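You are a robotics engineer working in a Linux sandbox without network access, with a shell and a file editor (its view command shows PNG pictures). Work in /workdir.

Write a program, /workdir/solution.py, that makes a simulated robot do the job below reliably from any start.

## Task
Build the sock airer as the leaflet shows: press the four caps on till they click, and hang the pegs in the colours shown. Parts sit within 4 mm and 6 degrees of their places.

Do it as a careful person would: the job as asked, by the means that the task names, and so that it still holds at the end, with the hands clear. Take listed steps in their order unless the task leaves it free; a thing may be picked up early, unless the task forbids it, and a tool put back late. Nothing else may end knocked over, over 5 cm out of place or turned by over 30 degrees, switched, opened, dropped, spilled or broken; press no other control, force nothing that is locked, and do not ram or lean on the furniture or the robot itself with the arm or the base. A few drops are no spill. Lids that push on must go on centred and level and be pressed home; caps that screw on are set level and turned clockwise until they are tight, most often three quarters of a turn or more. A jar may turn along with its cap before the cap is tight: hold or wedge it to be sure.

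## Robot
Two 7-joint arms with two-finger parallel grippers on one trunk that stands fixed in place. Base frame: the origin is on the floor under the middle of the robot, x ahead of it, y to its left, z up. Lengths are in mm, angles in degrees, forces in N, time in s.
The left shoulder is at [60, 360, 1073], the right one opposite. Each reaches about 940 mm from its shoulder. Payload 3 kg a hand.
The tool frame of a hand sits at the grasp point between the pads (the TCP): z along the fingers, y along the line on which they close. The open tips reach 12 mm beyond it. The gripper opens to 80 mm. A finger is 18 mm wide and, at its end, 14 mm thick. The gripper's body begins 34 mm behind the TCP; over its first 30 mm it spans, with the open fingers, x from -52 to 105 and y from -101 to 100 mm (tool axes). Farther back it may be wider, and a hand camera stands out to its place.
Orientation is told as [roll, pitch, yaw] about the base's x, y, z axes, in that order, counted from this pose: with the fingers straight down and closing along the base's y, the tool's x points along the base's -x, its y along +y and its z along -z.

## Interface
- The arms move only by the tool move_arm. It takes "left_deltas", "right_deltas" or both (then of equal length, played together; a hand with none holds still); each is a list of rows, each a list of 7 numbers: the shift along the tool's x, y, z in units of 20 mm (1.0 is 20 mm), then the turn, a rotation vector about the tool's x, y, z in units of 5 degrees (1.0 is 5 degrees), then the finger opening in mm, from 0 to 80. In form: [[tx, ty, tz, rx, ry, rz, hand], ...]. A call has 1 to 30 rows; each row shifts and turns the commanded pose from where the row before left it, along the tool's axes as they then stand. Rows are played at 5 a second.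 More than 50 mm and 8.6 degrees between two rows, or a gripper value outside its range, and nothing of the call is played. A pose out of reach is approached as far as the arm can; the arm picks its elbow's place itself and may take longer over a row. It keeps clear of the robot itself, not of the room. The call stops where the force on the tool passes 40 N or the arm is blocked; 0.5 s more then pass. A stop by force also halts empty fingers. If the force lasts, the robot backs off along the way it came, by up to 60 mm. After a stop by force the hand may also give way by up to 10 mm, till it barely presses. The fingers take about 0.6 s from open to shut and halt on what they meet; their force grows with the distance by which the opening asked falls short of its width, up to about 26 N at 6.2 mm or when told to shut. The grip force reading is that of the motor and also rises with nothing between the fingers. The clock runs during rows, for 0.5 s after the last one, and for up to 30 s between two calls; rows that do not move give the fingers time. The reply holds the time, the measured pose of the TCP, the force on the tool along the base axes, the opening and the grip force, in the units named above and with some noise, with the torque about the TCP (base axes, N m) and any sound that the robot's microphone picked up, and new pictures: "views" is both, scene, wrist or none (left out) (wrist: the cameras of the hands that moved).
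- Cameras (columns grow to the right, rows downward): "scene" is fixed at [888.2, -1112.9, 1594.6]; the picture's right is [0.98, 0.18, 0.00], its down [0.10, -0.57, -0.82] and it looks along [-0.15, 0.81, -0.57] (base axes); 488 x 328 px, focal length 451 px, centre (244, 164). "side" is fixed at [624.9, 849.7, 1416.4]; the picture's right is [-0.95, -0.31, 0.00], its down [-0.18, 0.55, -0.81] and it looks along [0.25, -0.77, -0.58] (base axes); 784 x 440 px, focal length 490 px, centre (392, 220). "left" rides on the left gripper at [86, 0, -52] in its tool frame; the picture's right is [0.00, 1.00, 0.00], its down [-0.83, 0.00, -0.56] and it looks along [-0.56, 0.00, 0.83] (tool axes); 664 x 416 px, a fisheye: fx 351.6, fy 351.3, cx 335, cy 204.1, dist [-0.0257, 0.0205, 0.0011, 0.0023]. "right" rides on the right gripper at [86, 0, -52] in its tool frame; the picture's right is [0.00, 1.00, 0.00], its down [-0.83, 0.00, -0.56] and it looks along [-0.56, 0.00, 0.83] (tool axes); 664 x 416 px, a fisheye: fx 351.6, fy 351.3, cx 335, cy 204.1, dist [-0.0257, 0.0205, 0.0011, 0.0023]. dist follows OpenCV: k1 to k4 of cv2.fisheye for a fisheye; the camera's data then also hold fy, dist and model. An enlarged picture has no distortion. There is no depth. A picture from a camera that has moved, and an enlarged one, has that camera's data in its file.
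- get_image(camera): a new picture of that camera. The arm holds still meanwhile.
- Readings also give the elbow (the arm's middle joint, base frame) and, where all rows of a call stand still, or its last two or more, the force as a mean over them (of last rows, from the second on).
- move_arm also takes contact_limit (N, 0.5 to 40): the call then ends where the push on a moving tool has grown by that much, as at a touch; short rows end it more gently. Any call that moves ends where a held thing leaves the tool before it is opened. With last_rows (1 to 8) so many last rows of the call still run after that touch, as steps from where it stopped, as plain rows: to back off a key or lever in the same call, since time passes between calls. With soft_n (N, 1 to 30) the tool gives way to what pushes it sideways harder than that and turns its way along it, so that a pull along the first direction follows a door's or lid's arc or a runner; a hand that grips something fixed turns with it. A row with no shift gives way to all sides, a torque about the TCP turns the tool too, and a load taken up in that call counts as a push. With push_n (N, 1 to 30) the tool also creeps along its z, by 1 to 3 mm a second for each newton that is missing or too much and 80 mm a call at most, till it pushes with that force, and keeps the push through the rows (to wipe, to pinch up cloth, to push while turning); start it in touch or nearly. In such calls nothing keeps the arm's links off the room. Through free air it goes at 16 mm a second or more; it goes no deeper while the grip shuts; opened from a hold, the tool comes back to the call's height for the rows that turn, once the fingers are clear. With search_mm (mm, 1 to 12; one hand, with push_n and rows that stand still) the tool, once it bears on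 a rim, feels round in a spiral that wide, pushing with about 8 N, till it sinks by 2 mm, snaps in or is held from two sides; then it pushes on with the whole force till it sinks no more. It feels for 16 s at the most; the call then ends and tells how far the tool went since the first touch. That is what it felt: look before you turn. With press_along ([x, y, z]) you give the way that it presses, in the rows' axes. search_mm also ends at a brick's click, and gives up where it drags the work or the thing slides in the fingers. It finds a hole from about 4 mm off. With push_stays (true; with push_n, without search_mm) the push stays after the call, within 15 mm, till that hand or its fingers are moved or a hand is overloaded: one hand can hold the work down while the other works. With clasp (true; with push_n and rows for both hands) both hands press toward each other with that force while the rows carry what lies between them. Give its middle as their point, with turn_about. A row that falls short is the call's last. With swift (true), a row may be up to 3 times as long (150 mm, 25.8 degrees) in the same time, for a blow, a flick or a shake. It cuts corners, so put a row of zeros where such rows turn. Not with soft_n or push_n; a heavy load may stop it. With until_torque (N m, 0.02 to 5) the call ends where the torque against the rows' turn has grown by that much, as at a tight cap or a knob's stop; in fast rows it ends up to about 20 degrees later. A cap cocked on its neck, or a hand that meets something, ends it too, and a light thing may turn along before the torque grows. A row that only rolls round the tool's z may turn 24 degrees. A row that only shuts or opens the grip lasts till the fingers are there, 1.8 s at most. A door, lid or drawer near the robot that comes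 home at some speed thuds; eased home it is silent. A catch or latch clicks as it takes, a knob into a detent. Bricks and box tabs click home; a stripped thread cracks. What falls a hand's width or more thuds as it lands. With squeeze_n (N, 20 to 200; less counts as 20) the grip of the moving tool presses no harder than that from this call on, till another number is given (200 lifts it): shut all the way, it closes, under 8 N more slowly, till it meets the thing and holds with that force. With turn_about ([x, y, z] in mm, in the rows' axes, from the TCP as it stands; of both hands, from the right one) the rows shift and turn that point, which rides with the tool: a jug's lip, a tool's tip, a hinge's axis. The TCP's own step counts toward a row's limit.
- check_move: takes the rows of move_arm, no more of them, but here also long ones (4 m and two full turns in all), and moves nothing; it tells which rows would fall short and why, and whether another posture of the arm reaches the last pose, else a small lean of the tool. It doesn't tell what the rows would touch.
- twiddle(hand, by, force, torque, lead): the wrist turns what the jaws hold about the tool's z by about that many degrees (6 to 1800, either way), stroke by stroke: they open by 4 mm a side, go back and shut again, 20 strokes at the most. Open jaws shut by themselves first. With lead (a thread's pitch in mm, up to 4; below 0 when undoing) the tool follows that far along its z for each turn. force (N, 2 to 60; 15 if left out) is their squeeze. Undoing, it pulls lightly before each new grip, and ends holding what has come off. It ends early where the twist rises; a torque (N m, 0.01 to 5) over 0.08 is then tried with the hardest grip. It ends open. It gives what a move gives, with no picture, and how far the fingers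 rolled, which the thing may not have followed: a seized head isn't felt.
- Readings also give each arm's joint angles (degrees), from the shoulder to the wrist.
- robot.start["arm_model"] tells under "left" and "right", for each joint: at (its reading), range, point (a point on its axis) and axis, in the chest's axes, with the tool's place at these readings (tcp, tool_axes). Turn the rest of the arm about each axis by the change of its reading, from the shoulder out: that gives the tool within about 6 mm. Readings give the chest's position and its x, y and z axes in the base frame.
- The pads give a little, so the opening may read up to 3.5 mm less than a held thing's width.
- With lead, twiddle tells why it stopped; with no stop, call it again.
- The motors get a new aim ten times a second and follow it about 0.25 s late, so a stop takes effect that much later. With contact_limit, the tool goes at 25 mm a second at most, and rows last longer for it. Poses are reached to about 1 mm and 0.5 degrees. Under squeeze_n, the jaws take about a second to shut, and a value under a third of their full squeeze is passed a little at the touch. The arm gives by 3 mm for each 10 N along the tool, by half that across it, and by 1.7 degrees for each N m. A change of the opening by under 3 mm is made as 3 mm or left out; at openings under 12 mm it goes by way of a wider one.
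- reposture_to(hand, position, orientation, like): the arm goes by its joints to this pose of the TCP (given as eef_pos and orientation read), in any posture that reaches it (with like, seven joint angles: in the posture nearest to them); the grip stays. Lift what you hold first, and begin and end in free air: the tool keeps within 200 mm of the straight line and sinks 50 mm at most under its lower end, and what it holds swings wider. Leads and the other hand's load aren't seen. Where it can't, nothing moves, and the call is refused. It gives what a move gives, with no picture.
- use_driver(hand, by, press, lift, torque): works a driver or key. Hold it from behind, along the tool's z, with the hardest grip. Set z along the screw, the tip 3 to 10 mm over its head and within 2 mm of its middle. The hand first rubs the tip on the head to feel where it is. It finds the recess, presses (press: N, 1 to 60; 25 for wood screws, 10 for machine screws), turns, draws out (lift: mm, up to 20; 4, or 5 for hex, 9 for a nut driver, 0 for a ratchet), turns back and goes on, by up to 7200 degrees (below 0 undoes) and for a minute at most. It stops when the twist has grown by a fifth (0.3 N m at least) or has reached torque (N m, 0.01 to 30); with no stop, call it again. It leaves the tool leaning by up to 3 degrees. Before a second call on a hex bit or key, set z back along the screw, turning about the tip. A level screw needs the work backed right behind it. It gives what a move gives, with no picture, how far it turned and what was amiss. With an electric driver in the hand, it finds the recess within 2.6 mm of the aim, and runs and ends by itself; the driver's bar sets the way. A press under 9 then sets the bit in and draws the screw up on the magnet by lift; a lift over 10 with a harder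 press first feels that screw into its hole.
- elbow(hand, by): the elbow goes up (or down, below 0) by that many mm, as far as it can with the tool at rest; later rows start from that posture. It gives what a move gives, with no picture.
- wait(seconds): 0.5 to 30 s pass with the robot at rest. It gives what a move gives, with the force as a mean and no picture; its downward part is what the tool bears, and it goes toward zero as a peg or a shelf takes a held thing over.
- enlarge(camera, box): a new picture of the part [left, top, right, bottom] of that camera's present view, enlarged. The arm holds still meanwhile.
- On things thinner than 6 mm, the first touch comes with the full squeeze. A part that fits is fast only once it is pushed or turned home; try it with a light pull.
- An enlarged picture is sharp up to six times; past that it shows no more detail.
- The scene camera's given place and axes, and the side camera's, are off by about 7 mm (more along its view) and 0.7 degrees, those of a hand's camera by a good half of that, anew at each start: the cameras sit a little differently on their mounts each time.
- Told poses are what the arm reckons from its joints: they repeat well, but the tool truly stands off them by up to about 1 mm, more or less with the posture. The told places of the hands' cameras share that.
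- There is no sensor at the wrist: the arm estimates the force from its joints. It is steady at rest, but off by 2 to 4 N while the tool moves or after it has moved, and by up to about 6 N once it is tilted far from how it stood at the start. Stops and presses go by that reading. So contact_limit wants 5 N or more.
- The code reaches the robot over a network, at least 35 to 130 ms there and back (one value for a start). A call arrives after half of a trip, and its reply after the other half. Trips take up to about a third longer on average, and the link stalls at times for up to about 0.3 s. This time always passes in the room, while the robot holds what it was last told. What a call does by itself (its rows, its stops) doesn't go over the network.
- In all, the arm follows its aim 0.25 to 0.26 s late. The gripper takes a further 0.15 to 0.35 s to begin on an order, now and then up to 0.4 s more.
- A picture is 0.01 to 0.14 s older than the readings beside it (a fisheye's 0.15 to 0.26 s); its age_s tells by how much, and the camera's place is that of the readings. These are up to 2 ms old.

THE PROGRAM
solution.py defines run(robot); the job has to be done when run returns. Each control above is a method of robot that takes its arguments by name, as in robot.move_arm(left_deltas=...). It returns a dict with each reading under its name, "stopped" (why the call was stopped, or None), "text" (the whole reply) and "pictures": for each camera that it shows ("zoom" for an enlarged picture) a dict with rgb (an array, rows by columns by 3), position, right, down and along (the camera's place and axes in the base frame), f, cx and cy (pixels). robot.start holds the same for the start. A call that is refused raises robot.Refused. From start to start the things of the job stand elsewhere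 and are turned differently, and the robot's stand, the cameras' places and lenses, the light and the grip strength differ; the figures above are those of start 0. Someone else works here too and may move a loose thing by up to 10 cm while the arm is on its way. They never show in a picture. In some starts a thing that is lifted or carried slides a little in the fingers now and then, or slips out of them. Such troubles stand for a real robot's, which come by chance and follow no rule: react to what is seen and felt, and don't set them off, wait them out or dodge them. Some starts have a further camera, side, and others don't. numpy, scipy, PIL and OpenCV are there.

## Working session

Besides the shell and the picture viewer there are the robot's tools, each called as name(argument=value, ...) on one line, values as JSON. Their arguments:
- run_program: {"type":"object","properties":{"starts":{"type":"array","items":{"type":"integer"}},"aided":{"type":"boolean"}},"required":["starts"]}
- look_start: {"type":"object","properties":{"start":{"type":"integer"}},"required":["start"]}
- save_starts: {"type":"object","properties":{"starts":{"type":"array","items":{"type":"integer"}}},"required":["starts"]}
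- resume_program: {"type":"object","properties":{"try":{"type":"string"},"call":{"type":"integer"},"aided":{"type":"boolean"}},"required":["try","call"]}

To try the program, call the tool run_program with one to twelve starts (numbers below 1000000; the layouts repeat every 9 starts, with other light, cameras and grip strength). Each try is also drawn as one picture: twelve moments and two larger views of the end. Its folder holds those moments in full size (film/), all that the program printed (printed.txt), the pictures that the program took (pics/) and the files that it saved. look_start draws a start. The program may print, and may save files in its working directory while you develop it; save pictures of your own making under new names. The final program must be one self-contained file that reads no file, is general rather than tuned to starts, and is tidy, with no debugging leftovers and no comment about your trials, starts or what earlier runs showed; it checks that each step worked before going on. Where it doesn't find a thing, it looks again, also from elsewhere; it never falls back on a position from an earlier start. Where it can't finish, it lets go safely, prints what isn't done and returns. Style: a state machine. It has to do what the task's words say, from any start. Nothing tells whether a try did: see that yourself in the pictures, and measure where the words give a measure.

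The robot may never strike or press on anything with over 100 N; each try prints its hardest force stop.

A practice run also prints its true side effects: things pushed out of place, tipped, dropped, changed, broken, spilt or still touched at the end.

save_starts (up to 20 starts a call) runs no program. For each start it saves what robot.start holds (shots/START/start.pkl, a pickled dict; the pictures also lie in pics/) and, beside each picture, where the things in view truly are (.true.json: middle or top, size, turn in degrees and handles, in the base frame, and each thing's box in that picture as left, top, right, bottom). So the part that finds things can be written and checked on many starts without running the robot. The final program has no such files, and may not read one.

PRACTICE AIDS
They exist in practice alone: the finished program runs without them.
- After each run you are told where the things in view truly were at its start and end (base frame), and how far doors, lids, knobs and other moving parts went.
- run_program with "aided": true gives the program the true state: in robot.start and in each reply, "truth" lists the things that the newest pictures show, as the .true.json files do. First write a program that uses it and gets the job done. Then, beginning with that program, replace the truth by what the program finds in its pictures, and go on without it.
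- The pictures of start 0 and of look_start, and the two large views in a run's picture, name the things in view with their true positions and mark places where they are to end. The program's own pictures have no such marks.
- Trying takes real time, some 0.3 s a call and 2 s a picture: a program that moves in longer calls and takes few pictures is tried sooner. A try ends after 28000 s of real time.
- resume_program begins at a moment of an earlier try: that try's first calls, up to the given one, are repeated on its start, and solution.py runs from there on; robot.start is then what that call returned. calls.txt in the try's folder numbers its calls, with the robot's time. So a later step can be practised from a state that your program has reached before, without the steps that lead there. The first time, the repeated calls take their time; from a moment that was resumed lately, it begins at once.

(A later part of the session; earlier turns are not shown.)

View /workdir/view/a.png

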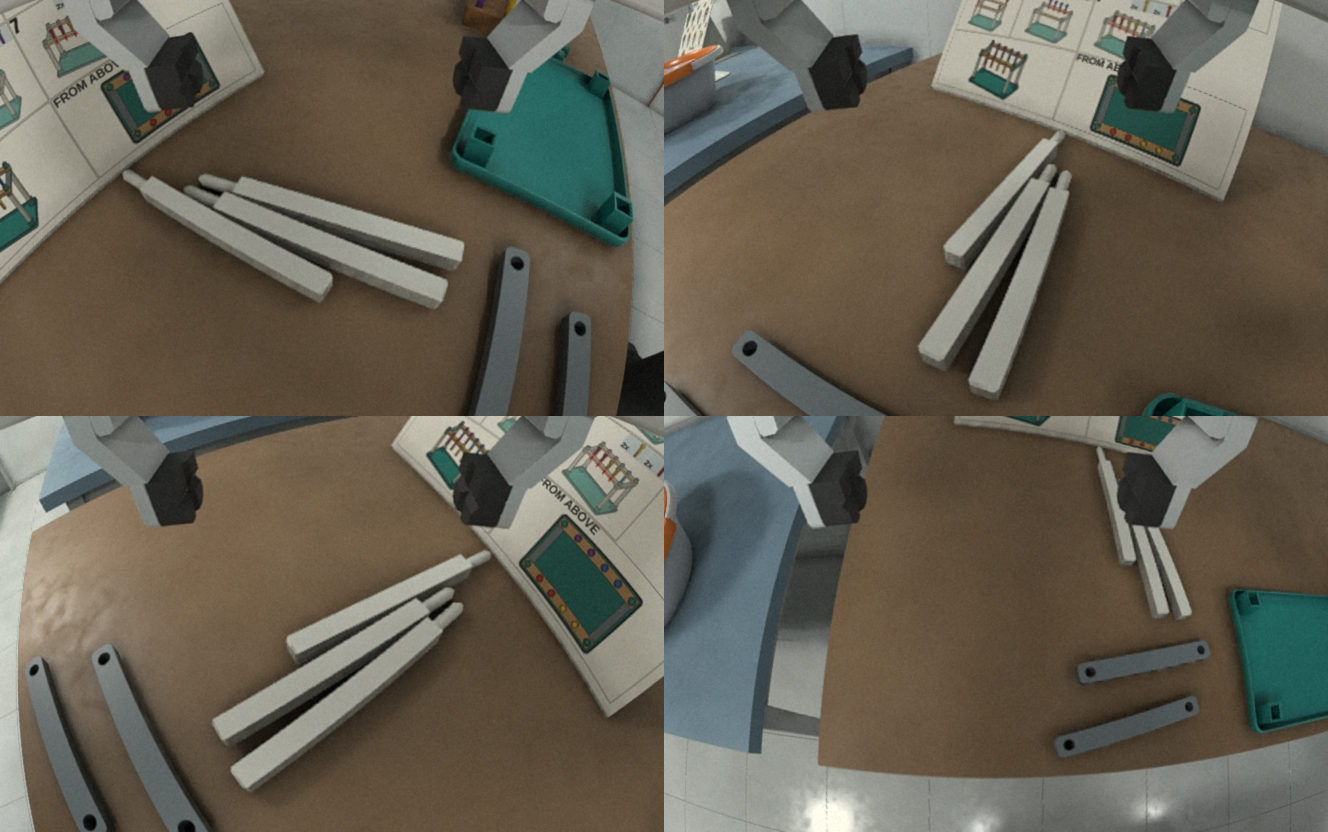

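```bash
cd /workdir; wc -l src/*.py; cat src/i_builder.py
```

```text
   153 src/a_geometry.py
   140 src/b_kinematics.py
   231 src/c_shapes.py
   219 src/d_vision.py
   228 src/e_arm.py
   330 src/f_finding.py
   217 src/g_scene.py
   453 src/h_planning.py
   130 src/hh_hauling.py
   242 src/hi_fishing.py
   585 src/i_builder.py
  2928 total


# --------------------------------------------------------------------------
# The state machine
# --------------------------------------------------------------------------

LOOKOUTS = ((630, 310, 1030, 15), (660, 180, 1060, -15))
ASIDE = ((0, 0), (40, -150), (40, 150), (90, 40))
SEATED = {"leg": (2, 2, 0.5, 1.5, 1.5, 1), "rail": (3, 3, 1, 0.1, 1, 1.5), "bar": (3, 3, 1, 0.1, 1, 1.5),
          "cap": (1.5, 1.5, 3, 1, 1, 0.01), "peg": (1.5, 1.5, 3, 2, 2, 0.01)}
PLAY = {"leg": (4, 4, 0.01, 1, 1, 1), "rail": (4, 4, 0.01, 0.01, 0.01, 2), "bar": (4, 4, 0.01, 0.01, 0.01, 2)}
HOPS = (0, 2.5, -2.5, 5, -5)      # tries at a seat, along the line of sight, where the camera is least sure
MOST_VIEWS = 11
MOST_SETBACKS = 12       # in a row, with no part fitted in between
MOST_DETOURS = 24        # likewise: moves of parts or of the base that fit nothing


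class State(Enum):
    LOOK_ROUND = auto()
    READ_LEAFLET = auto()
    TAKE_STOCK = auto()
    LOOK_CLOSER = auto()
    CHOOSE = auto()
    BRING_HOME = auto()
    MOVE_BASE = auto()
    RETRIEVE = auto()
    MAKE_ROOM = auto()
    NUDGE = auto()
    FISH = auto()
    SIGHT_SEAT = auto()
    REACH = auto()
    GRASP = auto()
    LAY_DOWN = auto()
    ALIGN = auto()
    INSERT = auto()
    PRESS = auto()
    RELEASE = auto()
    VERIFY = auto()
    TAMP = auto()
    RECOVER = auto()
    GIVE_UP = auto()
    INSPECT = auto()
    FINISH = auto()
    DONE = auto()


class Builder:
    """Each state is the method of the same name, which gives the next state."""

    def __init__(self, robot):
        self.robot = robot
        self.arms = [Arm(robot, "right"), Arm(robot, "left")]
        self.scene = Scene()
        self.planner, self.hauler = Planner(self.scene, self.arms), Hauler(self.scene, self.arms)
        self.views, self.stale = [], True
        self.transfer = self.haul = self.stray = self.catch = self.failed = None
        self.setbacks = self.detours = self.searches = self.tries = 0

    def run(self, state=State.LOOK_ROUND):
        while state is not State.DONE:
            try:
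                state = getattr(self, state.name.lower())()
            except (Trouble, self.robot.Refused) as trouble:
                print(f"Setback in {state.name}: {trouble}")
                self.setbacks, self.failed = self.setbacks + 1, state
                state = State.RECOVER if self.setbacks < MOST_SETBACKS else State.GIVE_UP

    def drive(self, arm, target, opening=None, onward=()):
        """Takes a hand to the target, in a posture that also suits the poses it is to go on to."""
        way = paced([arm.pose, *self.planner.route(arm, target)], 15, 3)
        stop, swivel = self.planner.swivel_on(arm, way, list(onward))
        if swivel:
            arm.go(*way[:stop + 1], rest=1)
            arm.swivel(swivel)
        arm.go(*way[stop:], rest=2, opening=opening)

    def travel(self, arm, target, opening=None, onward=()):
        for other in self.arms:
            if other is not arm:
                self.park(other)
        self.drive(arm, target, opening, onward)

    def park(self, arm):
        if not arm.parked:
            self.drive(arm, arm.parking)

    def go_to_lookout(self, arm, lookout, opening):
        (x, y, z, lean), (dx, dy) = lookout, ASIDE[self.searches % len(ASIDE)]
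        self.travel(arm, pose_of((x + dx, arm.side * (y + dy), z), hand_axes(0, lean)), opening)

    # ---- finding out how things stand

    def look_round(self):
        self.views = self.views if self.searches else []
        for arm in self.arms:
            self.go_to_lookout(arm, LOOKOUTS[0], 80)
            if not arm.calibrated:
                arm.calibrate()
            down = arm.look()
            arm.table_tone = down.table_tone = commonest_tone(down)
            self.go_to_lookout(arm, LOOKOUTS[1], 80)
            self.views += [down, arm.look()]
        return State.TAKE_STOCK if self.scene.jobs else State.READ_LEAFLET

    def read_leaflet(self):
        for arm, view in zip(self.arms[::-1], self.views[::-2]):
            for window in plan_windows(view):
                self.go_to_lookout(arm, LOOKOUTS[1], 80)
                colours = read_plan(arm.enlarge(window))
                if colours:
                    print("Pegs from left to right:", colours)
                    self.scene.jobs = leaflet_jobs(colours)
                    return State.TAKE_STOCK
        self.searches += 1
        raise Trouble("the leaflet's plan is not to be seen")

    def take_stock(self):
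        self.searches += 1
        self.views = self.views[-MOST_VIEWS:]
        missing = self.scene.take_stock(self.views)
        if missing:
            print("Not seen yet:", ", ".join(f"{colour} {kind}" for kind, colour in missing))
        has_clue = self.scene.clue is not None
        if self.searches == 1 and (has_clue or missing and self.scene.fitted):
            return State.LOOK_CLOSER
        if missing and self.searches < len(ASIDE) and not any(part.askew for part in self.scene.loose):
            return State.LOOK_CLOSER if has_clue and self.searches % 2 else State.LOOK_ROUND
        self.stale, self.searches = False, 0
        return State.CHOOSE

    def look_closer(self):
        """Looks from three sides at where a missing part seems to be, or else into the tray."""
        point = self.scene.base.centre if self.scene.clue is None else self.scene.clue
        for yaws in ((60, 90, 120), (-30, 0, 30), (-60, -90, -120)):
            self.views.append(self.look_at(point, 230, self.arms, None, yaws))
        return State.TAKE_STOCK

    def choose(self):
        if self.stale:
            return State.LOOK_ROUND
        scene, planner, job = self.scene, self.planner, self.scene.next_job
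        if job is None:
            return State.INSPECT
        self.detours += 1
        if self.detours > MOST_DETOURS + self.setbacks:
            return State.GIVE_UP
        if job.part:
            return self.tamp_again(job)
        astray = self.hauler.way_home()
        if not scene.fitted:
            if astray:
                return State.BRING_HOME
            self.transfer = planner.laying_aside(planner.caps_shut_in())
            if self.transfer:
                return State.REACH
        parts = [part for part in scene.parts_for(job) if not part.askew]
        fallen = [part for part in scene.loose if part.askew and (self.setbacks < 6 or part.is_like(job) and not parts)]
        if fallen:
            self.stray = max(fallen, key=lambda part: part.centre[2])
            return State.RETRIEVE
        if not parts:
            self.setbacks += 3       # each search for it has been thorough
            raise Trouble(f"there is no part for the {job.name}")
        with scene.airer_at(SITE if astray else scene.base.pose):
            self.transfer = planner.direct(job, parts) or planner.relay(job, parts)
        if not self.transfer:
            self.stray = parts[self.setbacks % len(parts)]
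            return State.RETRIEVE
        if astray:
            return State.BRING_HOME
        return State.SIGHT_SEAT if self.transfer.job and job.kind in ("leg", "rail", "bar") else State.REACH

    # ---- moving the base

    def bring_home(self):
        way = self.hauler.way_home()
        in_the_way = self.hauler.parts_in(way)
        if not in_the_way:
            return self.haul_toward(way[0])
        self.transfer, self.stray = self.planner.laying_aside(in_the_way, self.hauler.sweep(way)), in_the_way[0]
        return State.REACH if self.transfer else State.RETRIEVE

    def haul_toward(self, site):
        self.haul = self.hauler.haul(site)
        if not self.haul:
            raise Trouble("no hand can move the base")
        return State.MOVE_BASE

    def find_base(self, view, reach, pivot=None):
        base = self.scene.base
        fit = fit_shape([(view, base.shape)], base.colour, base.pose, FLAT, reach, pivot=pivot,
                        blockers=self.scene.boxes(base))
        if not fit.good(0.45):
            raise Trouble("the base is not where it was")
        self.scene.move_base(fit.pose)

    def move_base(self):
        haul, base, bare = self.haul, self.scene.base, not self.scene.fitted
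        arm = haul.arm
        self.travel(arm, raised(base.pose @ haul.clear, 80), haul.opening, [base.pose @ haul.clear])
        if bare:
            self.find_base(arm.look(), 7)
        arm.go(raised(base.pose @ haul.clear, 25))
        if arm.feel(base.pose @ haul.clear)["stopped"]:
            raise Trouble("the fingers met something over the base")
        if haul.shuts:
            arm.grip(0)
        way = [slid(base.pose, haul.site, share) @ haul.bearing for share in np.linspace(0, 1, 31)]
        stopped = arm.follow(way, step=10, turning=4)["stopped"]
        reached = arm.pose @ inverse(haul.bearing)
        self.scene.move_base(flat_pose(*reached[:2, 3], TABLE, heading(reached[:3, 0])))
        if haul.shuts:
            arm.grip(haul.opening)
        arm.go(*(raised(base.pose @ haul.clear, by) for by in (5, 80)), step=16, rest=2)
        if stopped:
            raise Trouble("the base does not slide")
        if not bare:
            return State.LOOK_ROUND
        self.find_base(arm.look(), 16)
        return State.CHOOSE

    # ---- getting at a part that has fallen on something, or lies out of reach

    def retrieve(self):
        keep_out = self.hauler.sweep(self.hauler.way_home())
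        has_outline = not (self.stray.kind == "cap" and self.scene.rides(self.stray))
        self.transfer = self.planner.laying_aside([self.stray] * has_outline, keep_out)
        if self.transfer:
            return State.REACH
        catch = self.catch = Angler(self.scene, self.stray).catch(self.arms)
        if catch:
            (tool,), (held,), opening = catch.touch.tools, catch.touch.outcomes, catch.touch.opening
            self.transfer = self.planner.landing(catch.arm, catch.part, tool, held, opening, keep_out)
        return State.FISH if self.transfer else State.MAKE_ROOM

    def make_room(self):
        """Takes away a peg that is in the hand's way, or nudges the part, or moves the airer."""
        scene, part = self.scene, self.stray
        pegs = scene.pegs_round(part)
        blocked = pegs and Angler(scene, part, pegs).catch(self.arms)
        if not blocked:
            self.catch = Nudger(scene, part).catch(self.arms)
            if self.catch:
                return State.NUDGE
            blocked = pegs and Nudger(scene, part, pegs).catch(self.arms)
        if blocked:
            return self.take_away(min(pegs, key=blocked.room_from))
        way = way_to_free(part, self.hauler, Angler) or way_to_free(part, self.hauler, Nudger) or self.hauler.way_home()
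        if not way:
            raise Trouble(f"no hand can fetch the {part.colour} {part.kind}")
        return self.haul_toward(way[0])

    def take_away(self, peg):
        if peg in self.scene.fitted:
            self.scene.unhang(peg)
        self.transfer = self.planner.laying_aside([peg], self.hauler.sweep(self.hauler.way_home()))
        if not self.transfer:
            raise Trouble(f"the {peg.colour} peg is in the way")
        return State.REACH

    def wriggle_in(self):
        arm, way_out = self.catch.arm, self.catch.way_out
        self.travel(arm, way_out[-1], self.catch.touch.opening, way_out[::-1])
        return arm.thread(way_out[::-1], 10)

    def wriggle_out(self):
        arm = self.catch.arm
        if not any(arm.thread(self.catch.way_out, limit) for limit in (10, 20, 30)):
            raise Trouble(f"the {arm.name} hand is hemmed in")

    def nudge(self):
        self.wriggle_in()
        self.wriggle_out()
        self.scene.forget(self.catch.part)
        self.stale = True
        return State.CHOOSE

    def fish(self):
        arm, part = self.catch.arm, self.catch.part
        if self.wriggle_in():
            arm.grip(0)
            if 7 < arm.opening < part.shape.width + 8:
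                self.take_hold()
            else:
                arm.grip(self.catch.touch.opening)
        self.wriggle_out()
        if not arm.load:
            raise Trouble(f"the fingers missed the {part.kind}")
        part.askew = True
        return State.LAY_DOWN

    # ---- fetching a part

    def find_fitted(self, job, view, pivot):
        """Sees where a part that is already on really stands, round that point."""
        part = job.part
        fit = fit_shape([(view, part.shape)], part.colour, part.pose, PLAY[part.kind], 6, pivot=pivot,
                        blockers=self.scene.boxes(part))
        if not fit.good(0.45):
            raise Trouble(f"the {job.name} is not where it was")
        part.pose = fit.pose

    def look_at(self, point, distance, arms, part, yaws=range(0, 360, 30)):
        arm, tool = self.planner.viewpoint(point, distance, arms, self.scene.boxes(part), yaws)
        self.travel(arm, tool)
        return arm.look()

    def sight_seat(self):
        """A leg or slat in the hand spoils the view of its seat, so that is looked at first."""
        job, arms = self.transfer.job, [self.transfer.arm]
        if job.kind == "leg":
            mouth = place(self.scene.goal(job), SINK["leg"] * UP)
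            self.find_base(self.look_at(mouth, 150, arms, self.scene.base), 6, mouth)
        for support in job.on:
            pin = self.scene.pin(job, support.part)
            self.find_fitted(support, self.look_at(pin, 150, arms, support.part), pin)
        return State.REACH

    def reach(self):
        transfer, scene = self.transfer, self.scene
        arm, part = transfer.arm, transfer.part
        self.travel(arm, transfer.pick @ BACKED_OFF, transfer.first_opening, [transfer.pick])
        view = arm.look()
        fit = refit_closely(part, view, scene.boxes(part))
        if not fit.good(0.5 if self.setbacks or part.askew else 0.7):
            raise Trouble(f"the {part.kind} is not where it was")
        shift, angle = apart(part.pose, fit.pose)
        part.pose = fit.pose
        if shift > 12 or angle > 15:
            return State.CHOOSE
        fingers = place(transfer.pick, finger_balls(transfer.first_opening)[:, :3])
        for other in scene.loose:
            if other is not part and Boxes(other.boxes).distance(fingers).min() < 10:
                fit = refit(other, view, 4, scene.boxes(other))
                other.pose = fit.pose if fit.good(0.7, 60) else other.pose
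        transfer.first_opening = self.planner.roomiest_opening(transfer)
        return State.GRASP

    def grasp(self):
        transfer = self.transfer
        arm, part = transfer.arm, transfer.part
        for aside in (0, 1.3, -1.3):
            pick = transfer.pick @ pose_of(aside * Y)
            arm.go(pick @ pose_of(-25 * UP), step=14, rest=2, opening=transfer.first_opening)
            arm.settle(pick @ pose_of(-25 * UP))
            stopped = arm.feel(pick)["stopped"]
            if not stopped:
                arm.settle(pick)
                break
            if "blocked" in stopped:
                raise Trouble(f"the {arm.name} arm met something on its way to the {part.kind}")
            if part.askew and apart(arm.pose, pick)[0] < 4:
                break
        else:
            raise Trouble(f"the fingers met something beside the {part.kind}")
        arm.grip(0)
        if not arm.holds(transfer.grasp.width or part.shape.width):
            raise Trouble(f"the fingers missed the {part.kind}")
        self.take_hold(aside)
        arm.go(raised(arm.pose, self.planner.lift_for(part) or LIFT[part.kind]), step=14)
        self.tries = 0
        return State.ALIGN if transfer.job else State.LAY_DOWN

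    def take_hold(self, aside=0.0):
        transfer = self.transfer
        arm, part = transfer.arm, transfer.part
        transfer.origin = part.pose = part.pose @ transfer.first_twist
        arm.load, arm.hold, arm.span = part, pose_of(aside * Y) @ inverse(arm.pose) @ part.pose, arm.opening

    def lay_down(self):
        transfer = self.transfer
        arm, part = transfer.arm, transfer.part
        down = transfer.spot @ transfer.last_twist @ inverse(arm.hold)
        self.travel(arm, raised(down, LIFT[part.kind]), onward=[down, down @ BACKED_OFF])
        arm.feel(raised(down, -0.5))
        arrived = apart(arm.pose, down)[0] < 3
        self.let_go(arm, transfer.last_opening)
        may_roll = part.kind in ("cap", "peg") and transfer.spot[2, 2] < 0.9
        self.stale |= part.askew or may_roll or not arrived
        part.pose, part.askew = transfer.spot, False
        return State.CHOOSE

    def let_go(self, arm, opening):
        arm.load = None
        arm.grip(opening)
        arm.go(arm.pose @ BACKED_OFF, step=14, rest=2)

    # ---- fitting it

    def seat_pose(self, height=0.0):
        """The tool's pose with the held part that high above its seat."""
        transfer = self.transfer
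        return raised(self.scene.goal(transfer.job) @ transfer.last_twist @ inverse(transfer.arm.hold), height)

    def find_support(self, view):
        job, base = self.transfer.job, self.scene.base
        seat = self.scene.goal(job)[:3, 3]
        if job.kind == "leg":
            # This view is too flat to tell how far off the socket is, so it counts sideways only.
            before, side = base.pose, self.transfer.arm.pose[:3, 1]
            self.find_base(view, 6, seat)
            self.scene.move_base(shifted(before, side * (side @ (self.scene.goal(job)[:3, 3] - seat))))
        elif job.kind in ("cap", "peg"):
            self.find_fitted(job.on[0], view, np.r_[seat[:2], job.on[0].part.centre[2]])

    def align(self):
        arm, part = self.transfer.arm, self.transfer.part
        hover = SINK[part.kind] + HOVER
        self.travel(arm, self.seat_pose(hover), onward=[self.seat_pose(), self.seat_pose() @ BACKED_OFF])
        for _ in range(3):
            view = arm.look()
            arm.find_load(view, self.scene.boxes(part))
            self.find_support(view)
            shift, angle = apart(arm.pose, self.seat_pose(hover))
            if shift < 2.5 and angle < 2:
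                return State.INSERT
            if angle > 10 and not self.planner.can_work_at(arm, self.seat_pose(), hover):
                raise Trouble(f"the {part.kind} has slid too far in the fingers")
            arm.go(self.seat_pose(hover), step=8, rest=2)
        raise Trouble(f"the {part.kind} cannot be lined up")

    def insert(self):
        arm, part = self.transfer.arm, self.transfer.part
        seat = shifted(self.seat_pose(), HOPS[self.tries] * np.cross(arm.pose[:3, 1], UP))
        mouth = raised(seat, SINK[part.kind] + 5)
        arm.clicked = False
        arm.go(mouth, step=8)
        arm.settle(mouth)
        for limit in (10,) if part.kind == "peg" else (12, 12, 16):     # a peg swings in the fingers if it is forced
            arm.feel(raised(seat, -1), limit, step=3)
            short = arm.pose[2, 3] - seat[2, 3]
            if short < (6 if part.kind == "cap" else 2.5):
                return State.PRESS if part.kind == "cap" else State.RELEASE
            seat[:2, 3] = arm.pose[:2, 3]       # a chamfer may have led the part aside
        self.tries += 1
        arm.go(raised(seat, SINK[part.kind] + HOVER), step=8, rest=2)
        if self.tries == len(HOPS):
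            raise Trouble(f"the {part.kind} does not go in")
        return State.ALIGN

    def press(self):
        self.transfer.arm.press((13, 22))
        return State.RELEASE

    def release(self):
        transfer = self.transfer
        self.scene.forget(transfer.part)
        transfer.job.part, transfer.job.clicked = transfer.part, transfer.arm.clicked
        transfer.part.pose = self.scene.goal(transfer.job)
        self.let_go(transfer.arm, transfer.last_opening)
        return State.VERIFY

    def is_seated(self, job, view):
        part, goal = job.part, self.scene.goal(job)
        fit = fit_shape([(view, part.shape)], part.colour, goal, SEATED[part.kind], 5, goal[:3, :3],
                        blockers=self.scene.boxes(part))
        offset = (fit.pose - goal)[:3, 3] * (1, 1, 0.6)      # heights are less well seen from above
        return fit.good(0.45, 12) and np.linalg.norm(offset) < 5 and apart(fit.pose, goal)[1] < 4

    def confirm(self, job, view):
        """Checks that the job's part is in its place: in this view or, in doubt, from above."""
        part = job.part
        if not self.is_seated(job, view):
            top = place(part.pose, part.shape.corners[:, 2].max() * UP)
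            if not self.is_seated(job, self.look_at(top, max(130, part.shape.corners[:, 0].max() * 1.5), self.arms, part)):
                job.part, job.done = None, False
                raise Trouble(f"the {job.name} is not in its place")

    def verify(self):
        job, arm = self.transfer.job, self.transfer.arm
        self.confirm(job, arm.look())
        if job.kind == "cap" and not job.clicked:
            return State.TAMP
        job.done, self.setbacks, self.detours = True, 0, 0
        print("Fitted the", job.name)
        return State.CHOOSE

    def tamp(self):
        """Presses on a cap with the tips of the shut fingers."""
        arm, job, cap = self.transfer.arm, self.transfer.job, self.transfer.part
        arm.clicked = False
        if apart(arm.pose, self.seat_pose() @ BACKED_OFF)[0] > 10:
            self.travel(arm, self.seat_pose() @ BACKED_OFF)
        axes = arm.pose[:3, :3]
        edge = (FINGER_HALF * np.clip(-axes[2, 0] / 0.05, -1, 1), 0, TIP)
        touch = pose_of(place(cap.pose, CAP_HEIGHT * UP), axes) @ pose_of(np.negative(edge))
        arm.grip(0)
        arm.go(raised(touch, 10), step=10)
        arm.settle(raised(touch, 8))
        arm.press((20, 30))
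        arm.go(raised(touch, 10), step=10)
        arm.go(self.seat_pose() @ BACKED_OFF, step=14, rest=4, opening=self.transfer.last_opening)
        job.clicked |= arm.clicked
        if not job.clicked:
            job.part = None
            raise Trouble("the cap does not click")
        return State.VERIFY

    def tamp_again(self, job):
        self.transfer = self.planner.direct(job, [job.part])
        if not self.transfer:
            raise Trouble(f"no hand can get at the {job.name}")
        self.transfer.arm.hold = inverse(self.transfer.grasp.pose)
        return State.TAMP

    # ---- setbacks, and the end

    def recover(self):
        transfer = self.transfer
        if transfer and transfer.arm.load:
            arm = transfer.arm
            if not arm.still_holds():
                if transfer.job and apart(arm.pose, self.seat_pose())[0] < SINK[transfer.job.kind] + HOVER + 10:
                    return State.RELEASE
            elif transfer.layings < 3:
                self.stale, self.transfer = True, self.way_back(transfer)
                return State.LAY_DOWN
        self.stale = True
        for arm in self.arms:
            self.get_clear(arm)
        if transfer:
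            self.scene.forget(transfer.part)
        self.transfer = None
        return State.CHOOSE

    def way_back(self, transfer):
        """A part that sits as it was grasped goes back where it was; any other goes to a free spot."""
        arm, part = transfer.arm, transfer.part
        back = replace(transfer, spot=transfer.origin, last_twist=np.eye(4), last_opening=transfer.first_opening)
        shift, angle = apart(inverse(arm.hold), transfer.grasp.pose)
        if part.askew or self.failed in (State.INSERT, State.LAY_DOWN) or shift > 4 or angle > 8:
            keep_out = self.hauler.sweep(self.hauler.way_home())
            back = self.planner.landing(arm, part, arm.pose, part.pose, arm.opening + 14, keep_out) or back
        return replace(back, job=None, origin=transfer.origin, layings=transfer.layings + 1)

    def get_clear(self, arm):
        """Sets down what the hand still holds, and draws it back from whatever it is close to."""
        if arm.load and arm.still_holds():
            arm.follow([raised(arm.pose, TABLE - arm.load.skin[:, 2].min())], contact_limit=6, step=5)
        arm.load = None
        if arm.asked == 0:
            arm.grip(arm.opening + 12)
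        if hand_room(arm.pose, arm.opening, Boxes(self.scene.boxes())) < 10:
            arm.follow([arm.pose @ BACKED_OFF], step=14)

    def give_up(self):
        """The other caps and pegs can still go on if one of them cannot; all else ends the job."""
        job = self.scene.next_job
        if not job or job.kind not in ("cap", "peg"):
            return State.FINISH
        print("Giving up on the", job.name)
        job.given_up, self.setbacks, self.detours = True, 0, 0
        return State.RECOVER

    def inspect(self):
        """Looks the finished airer over, and closely at any part that seems amiss."""
        scene = self.scene
        if any(arm.popped for arm in self.arms):
            print("A cap may have come loose.")
            for arm in self.arms:
                arm.popped = False
            for job in scene.jobs:
                job.done &= job.kind != "cap"
            return State.CHOOSE
        arm, tool = self.planner.viewpoint(place(scene.base.pose, 200 * UP), 230, self.arms, [], (0, 180))
        self.travel(arm, tool, 80)
        view = arm.look()
        for job in scene.jobs:
            if job.done and job.kind in ("cap", "peg"):
                self.confirm(job, view)
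        return State.FINISH

    def finish(self):
        for step, arm in itertools.product((self.get_clear, self.park), self.arms):
            try:
                step(arm)
            except (Trouble, self.robot.Refused) as trouble:
                print("While clearing the hands:", trouble)
        undone = [job.name for job in self.scene.jobs if not job.done] if self.scene.jobs else ["whole airer"]
        print("Not done: " + ", ".join(undone) if undone else "The airer is built.")
        return State.DONE


def run(robot):
    Builder(robot).run()
```

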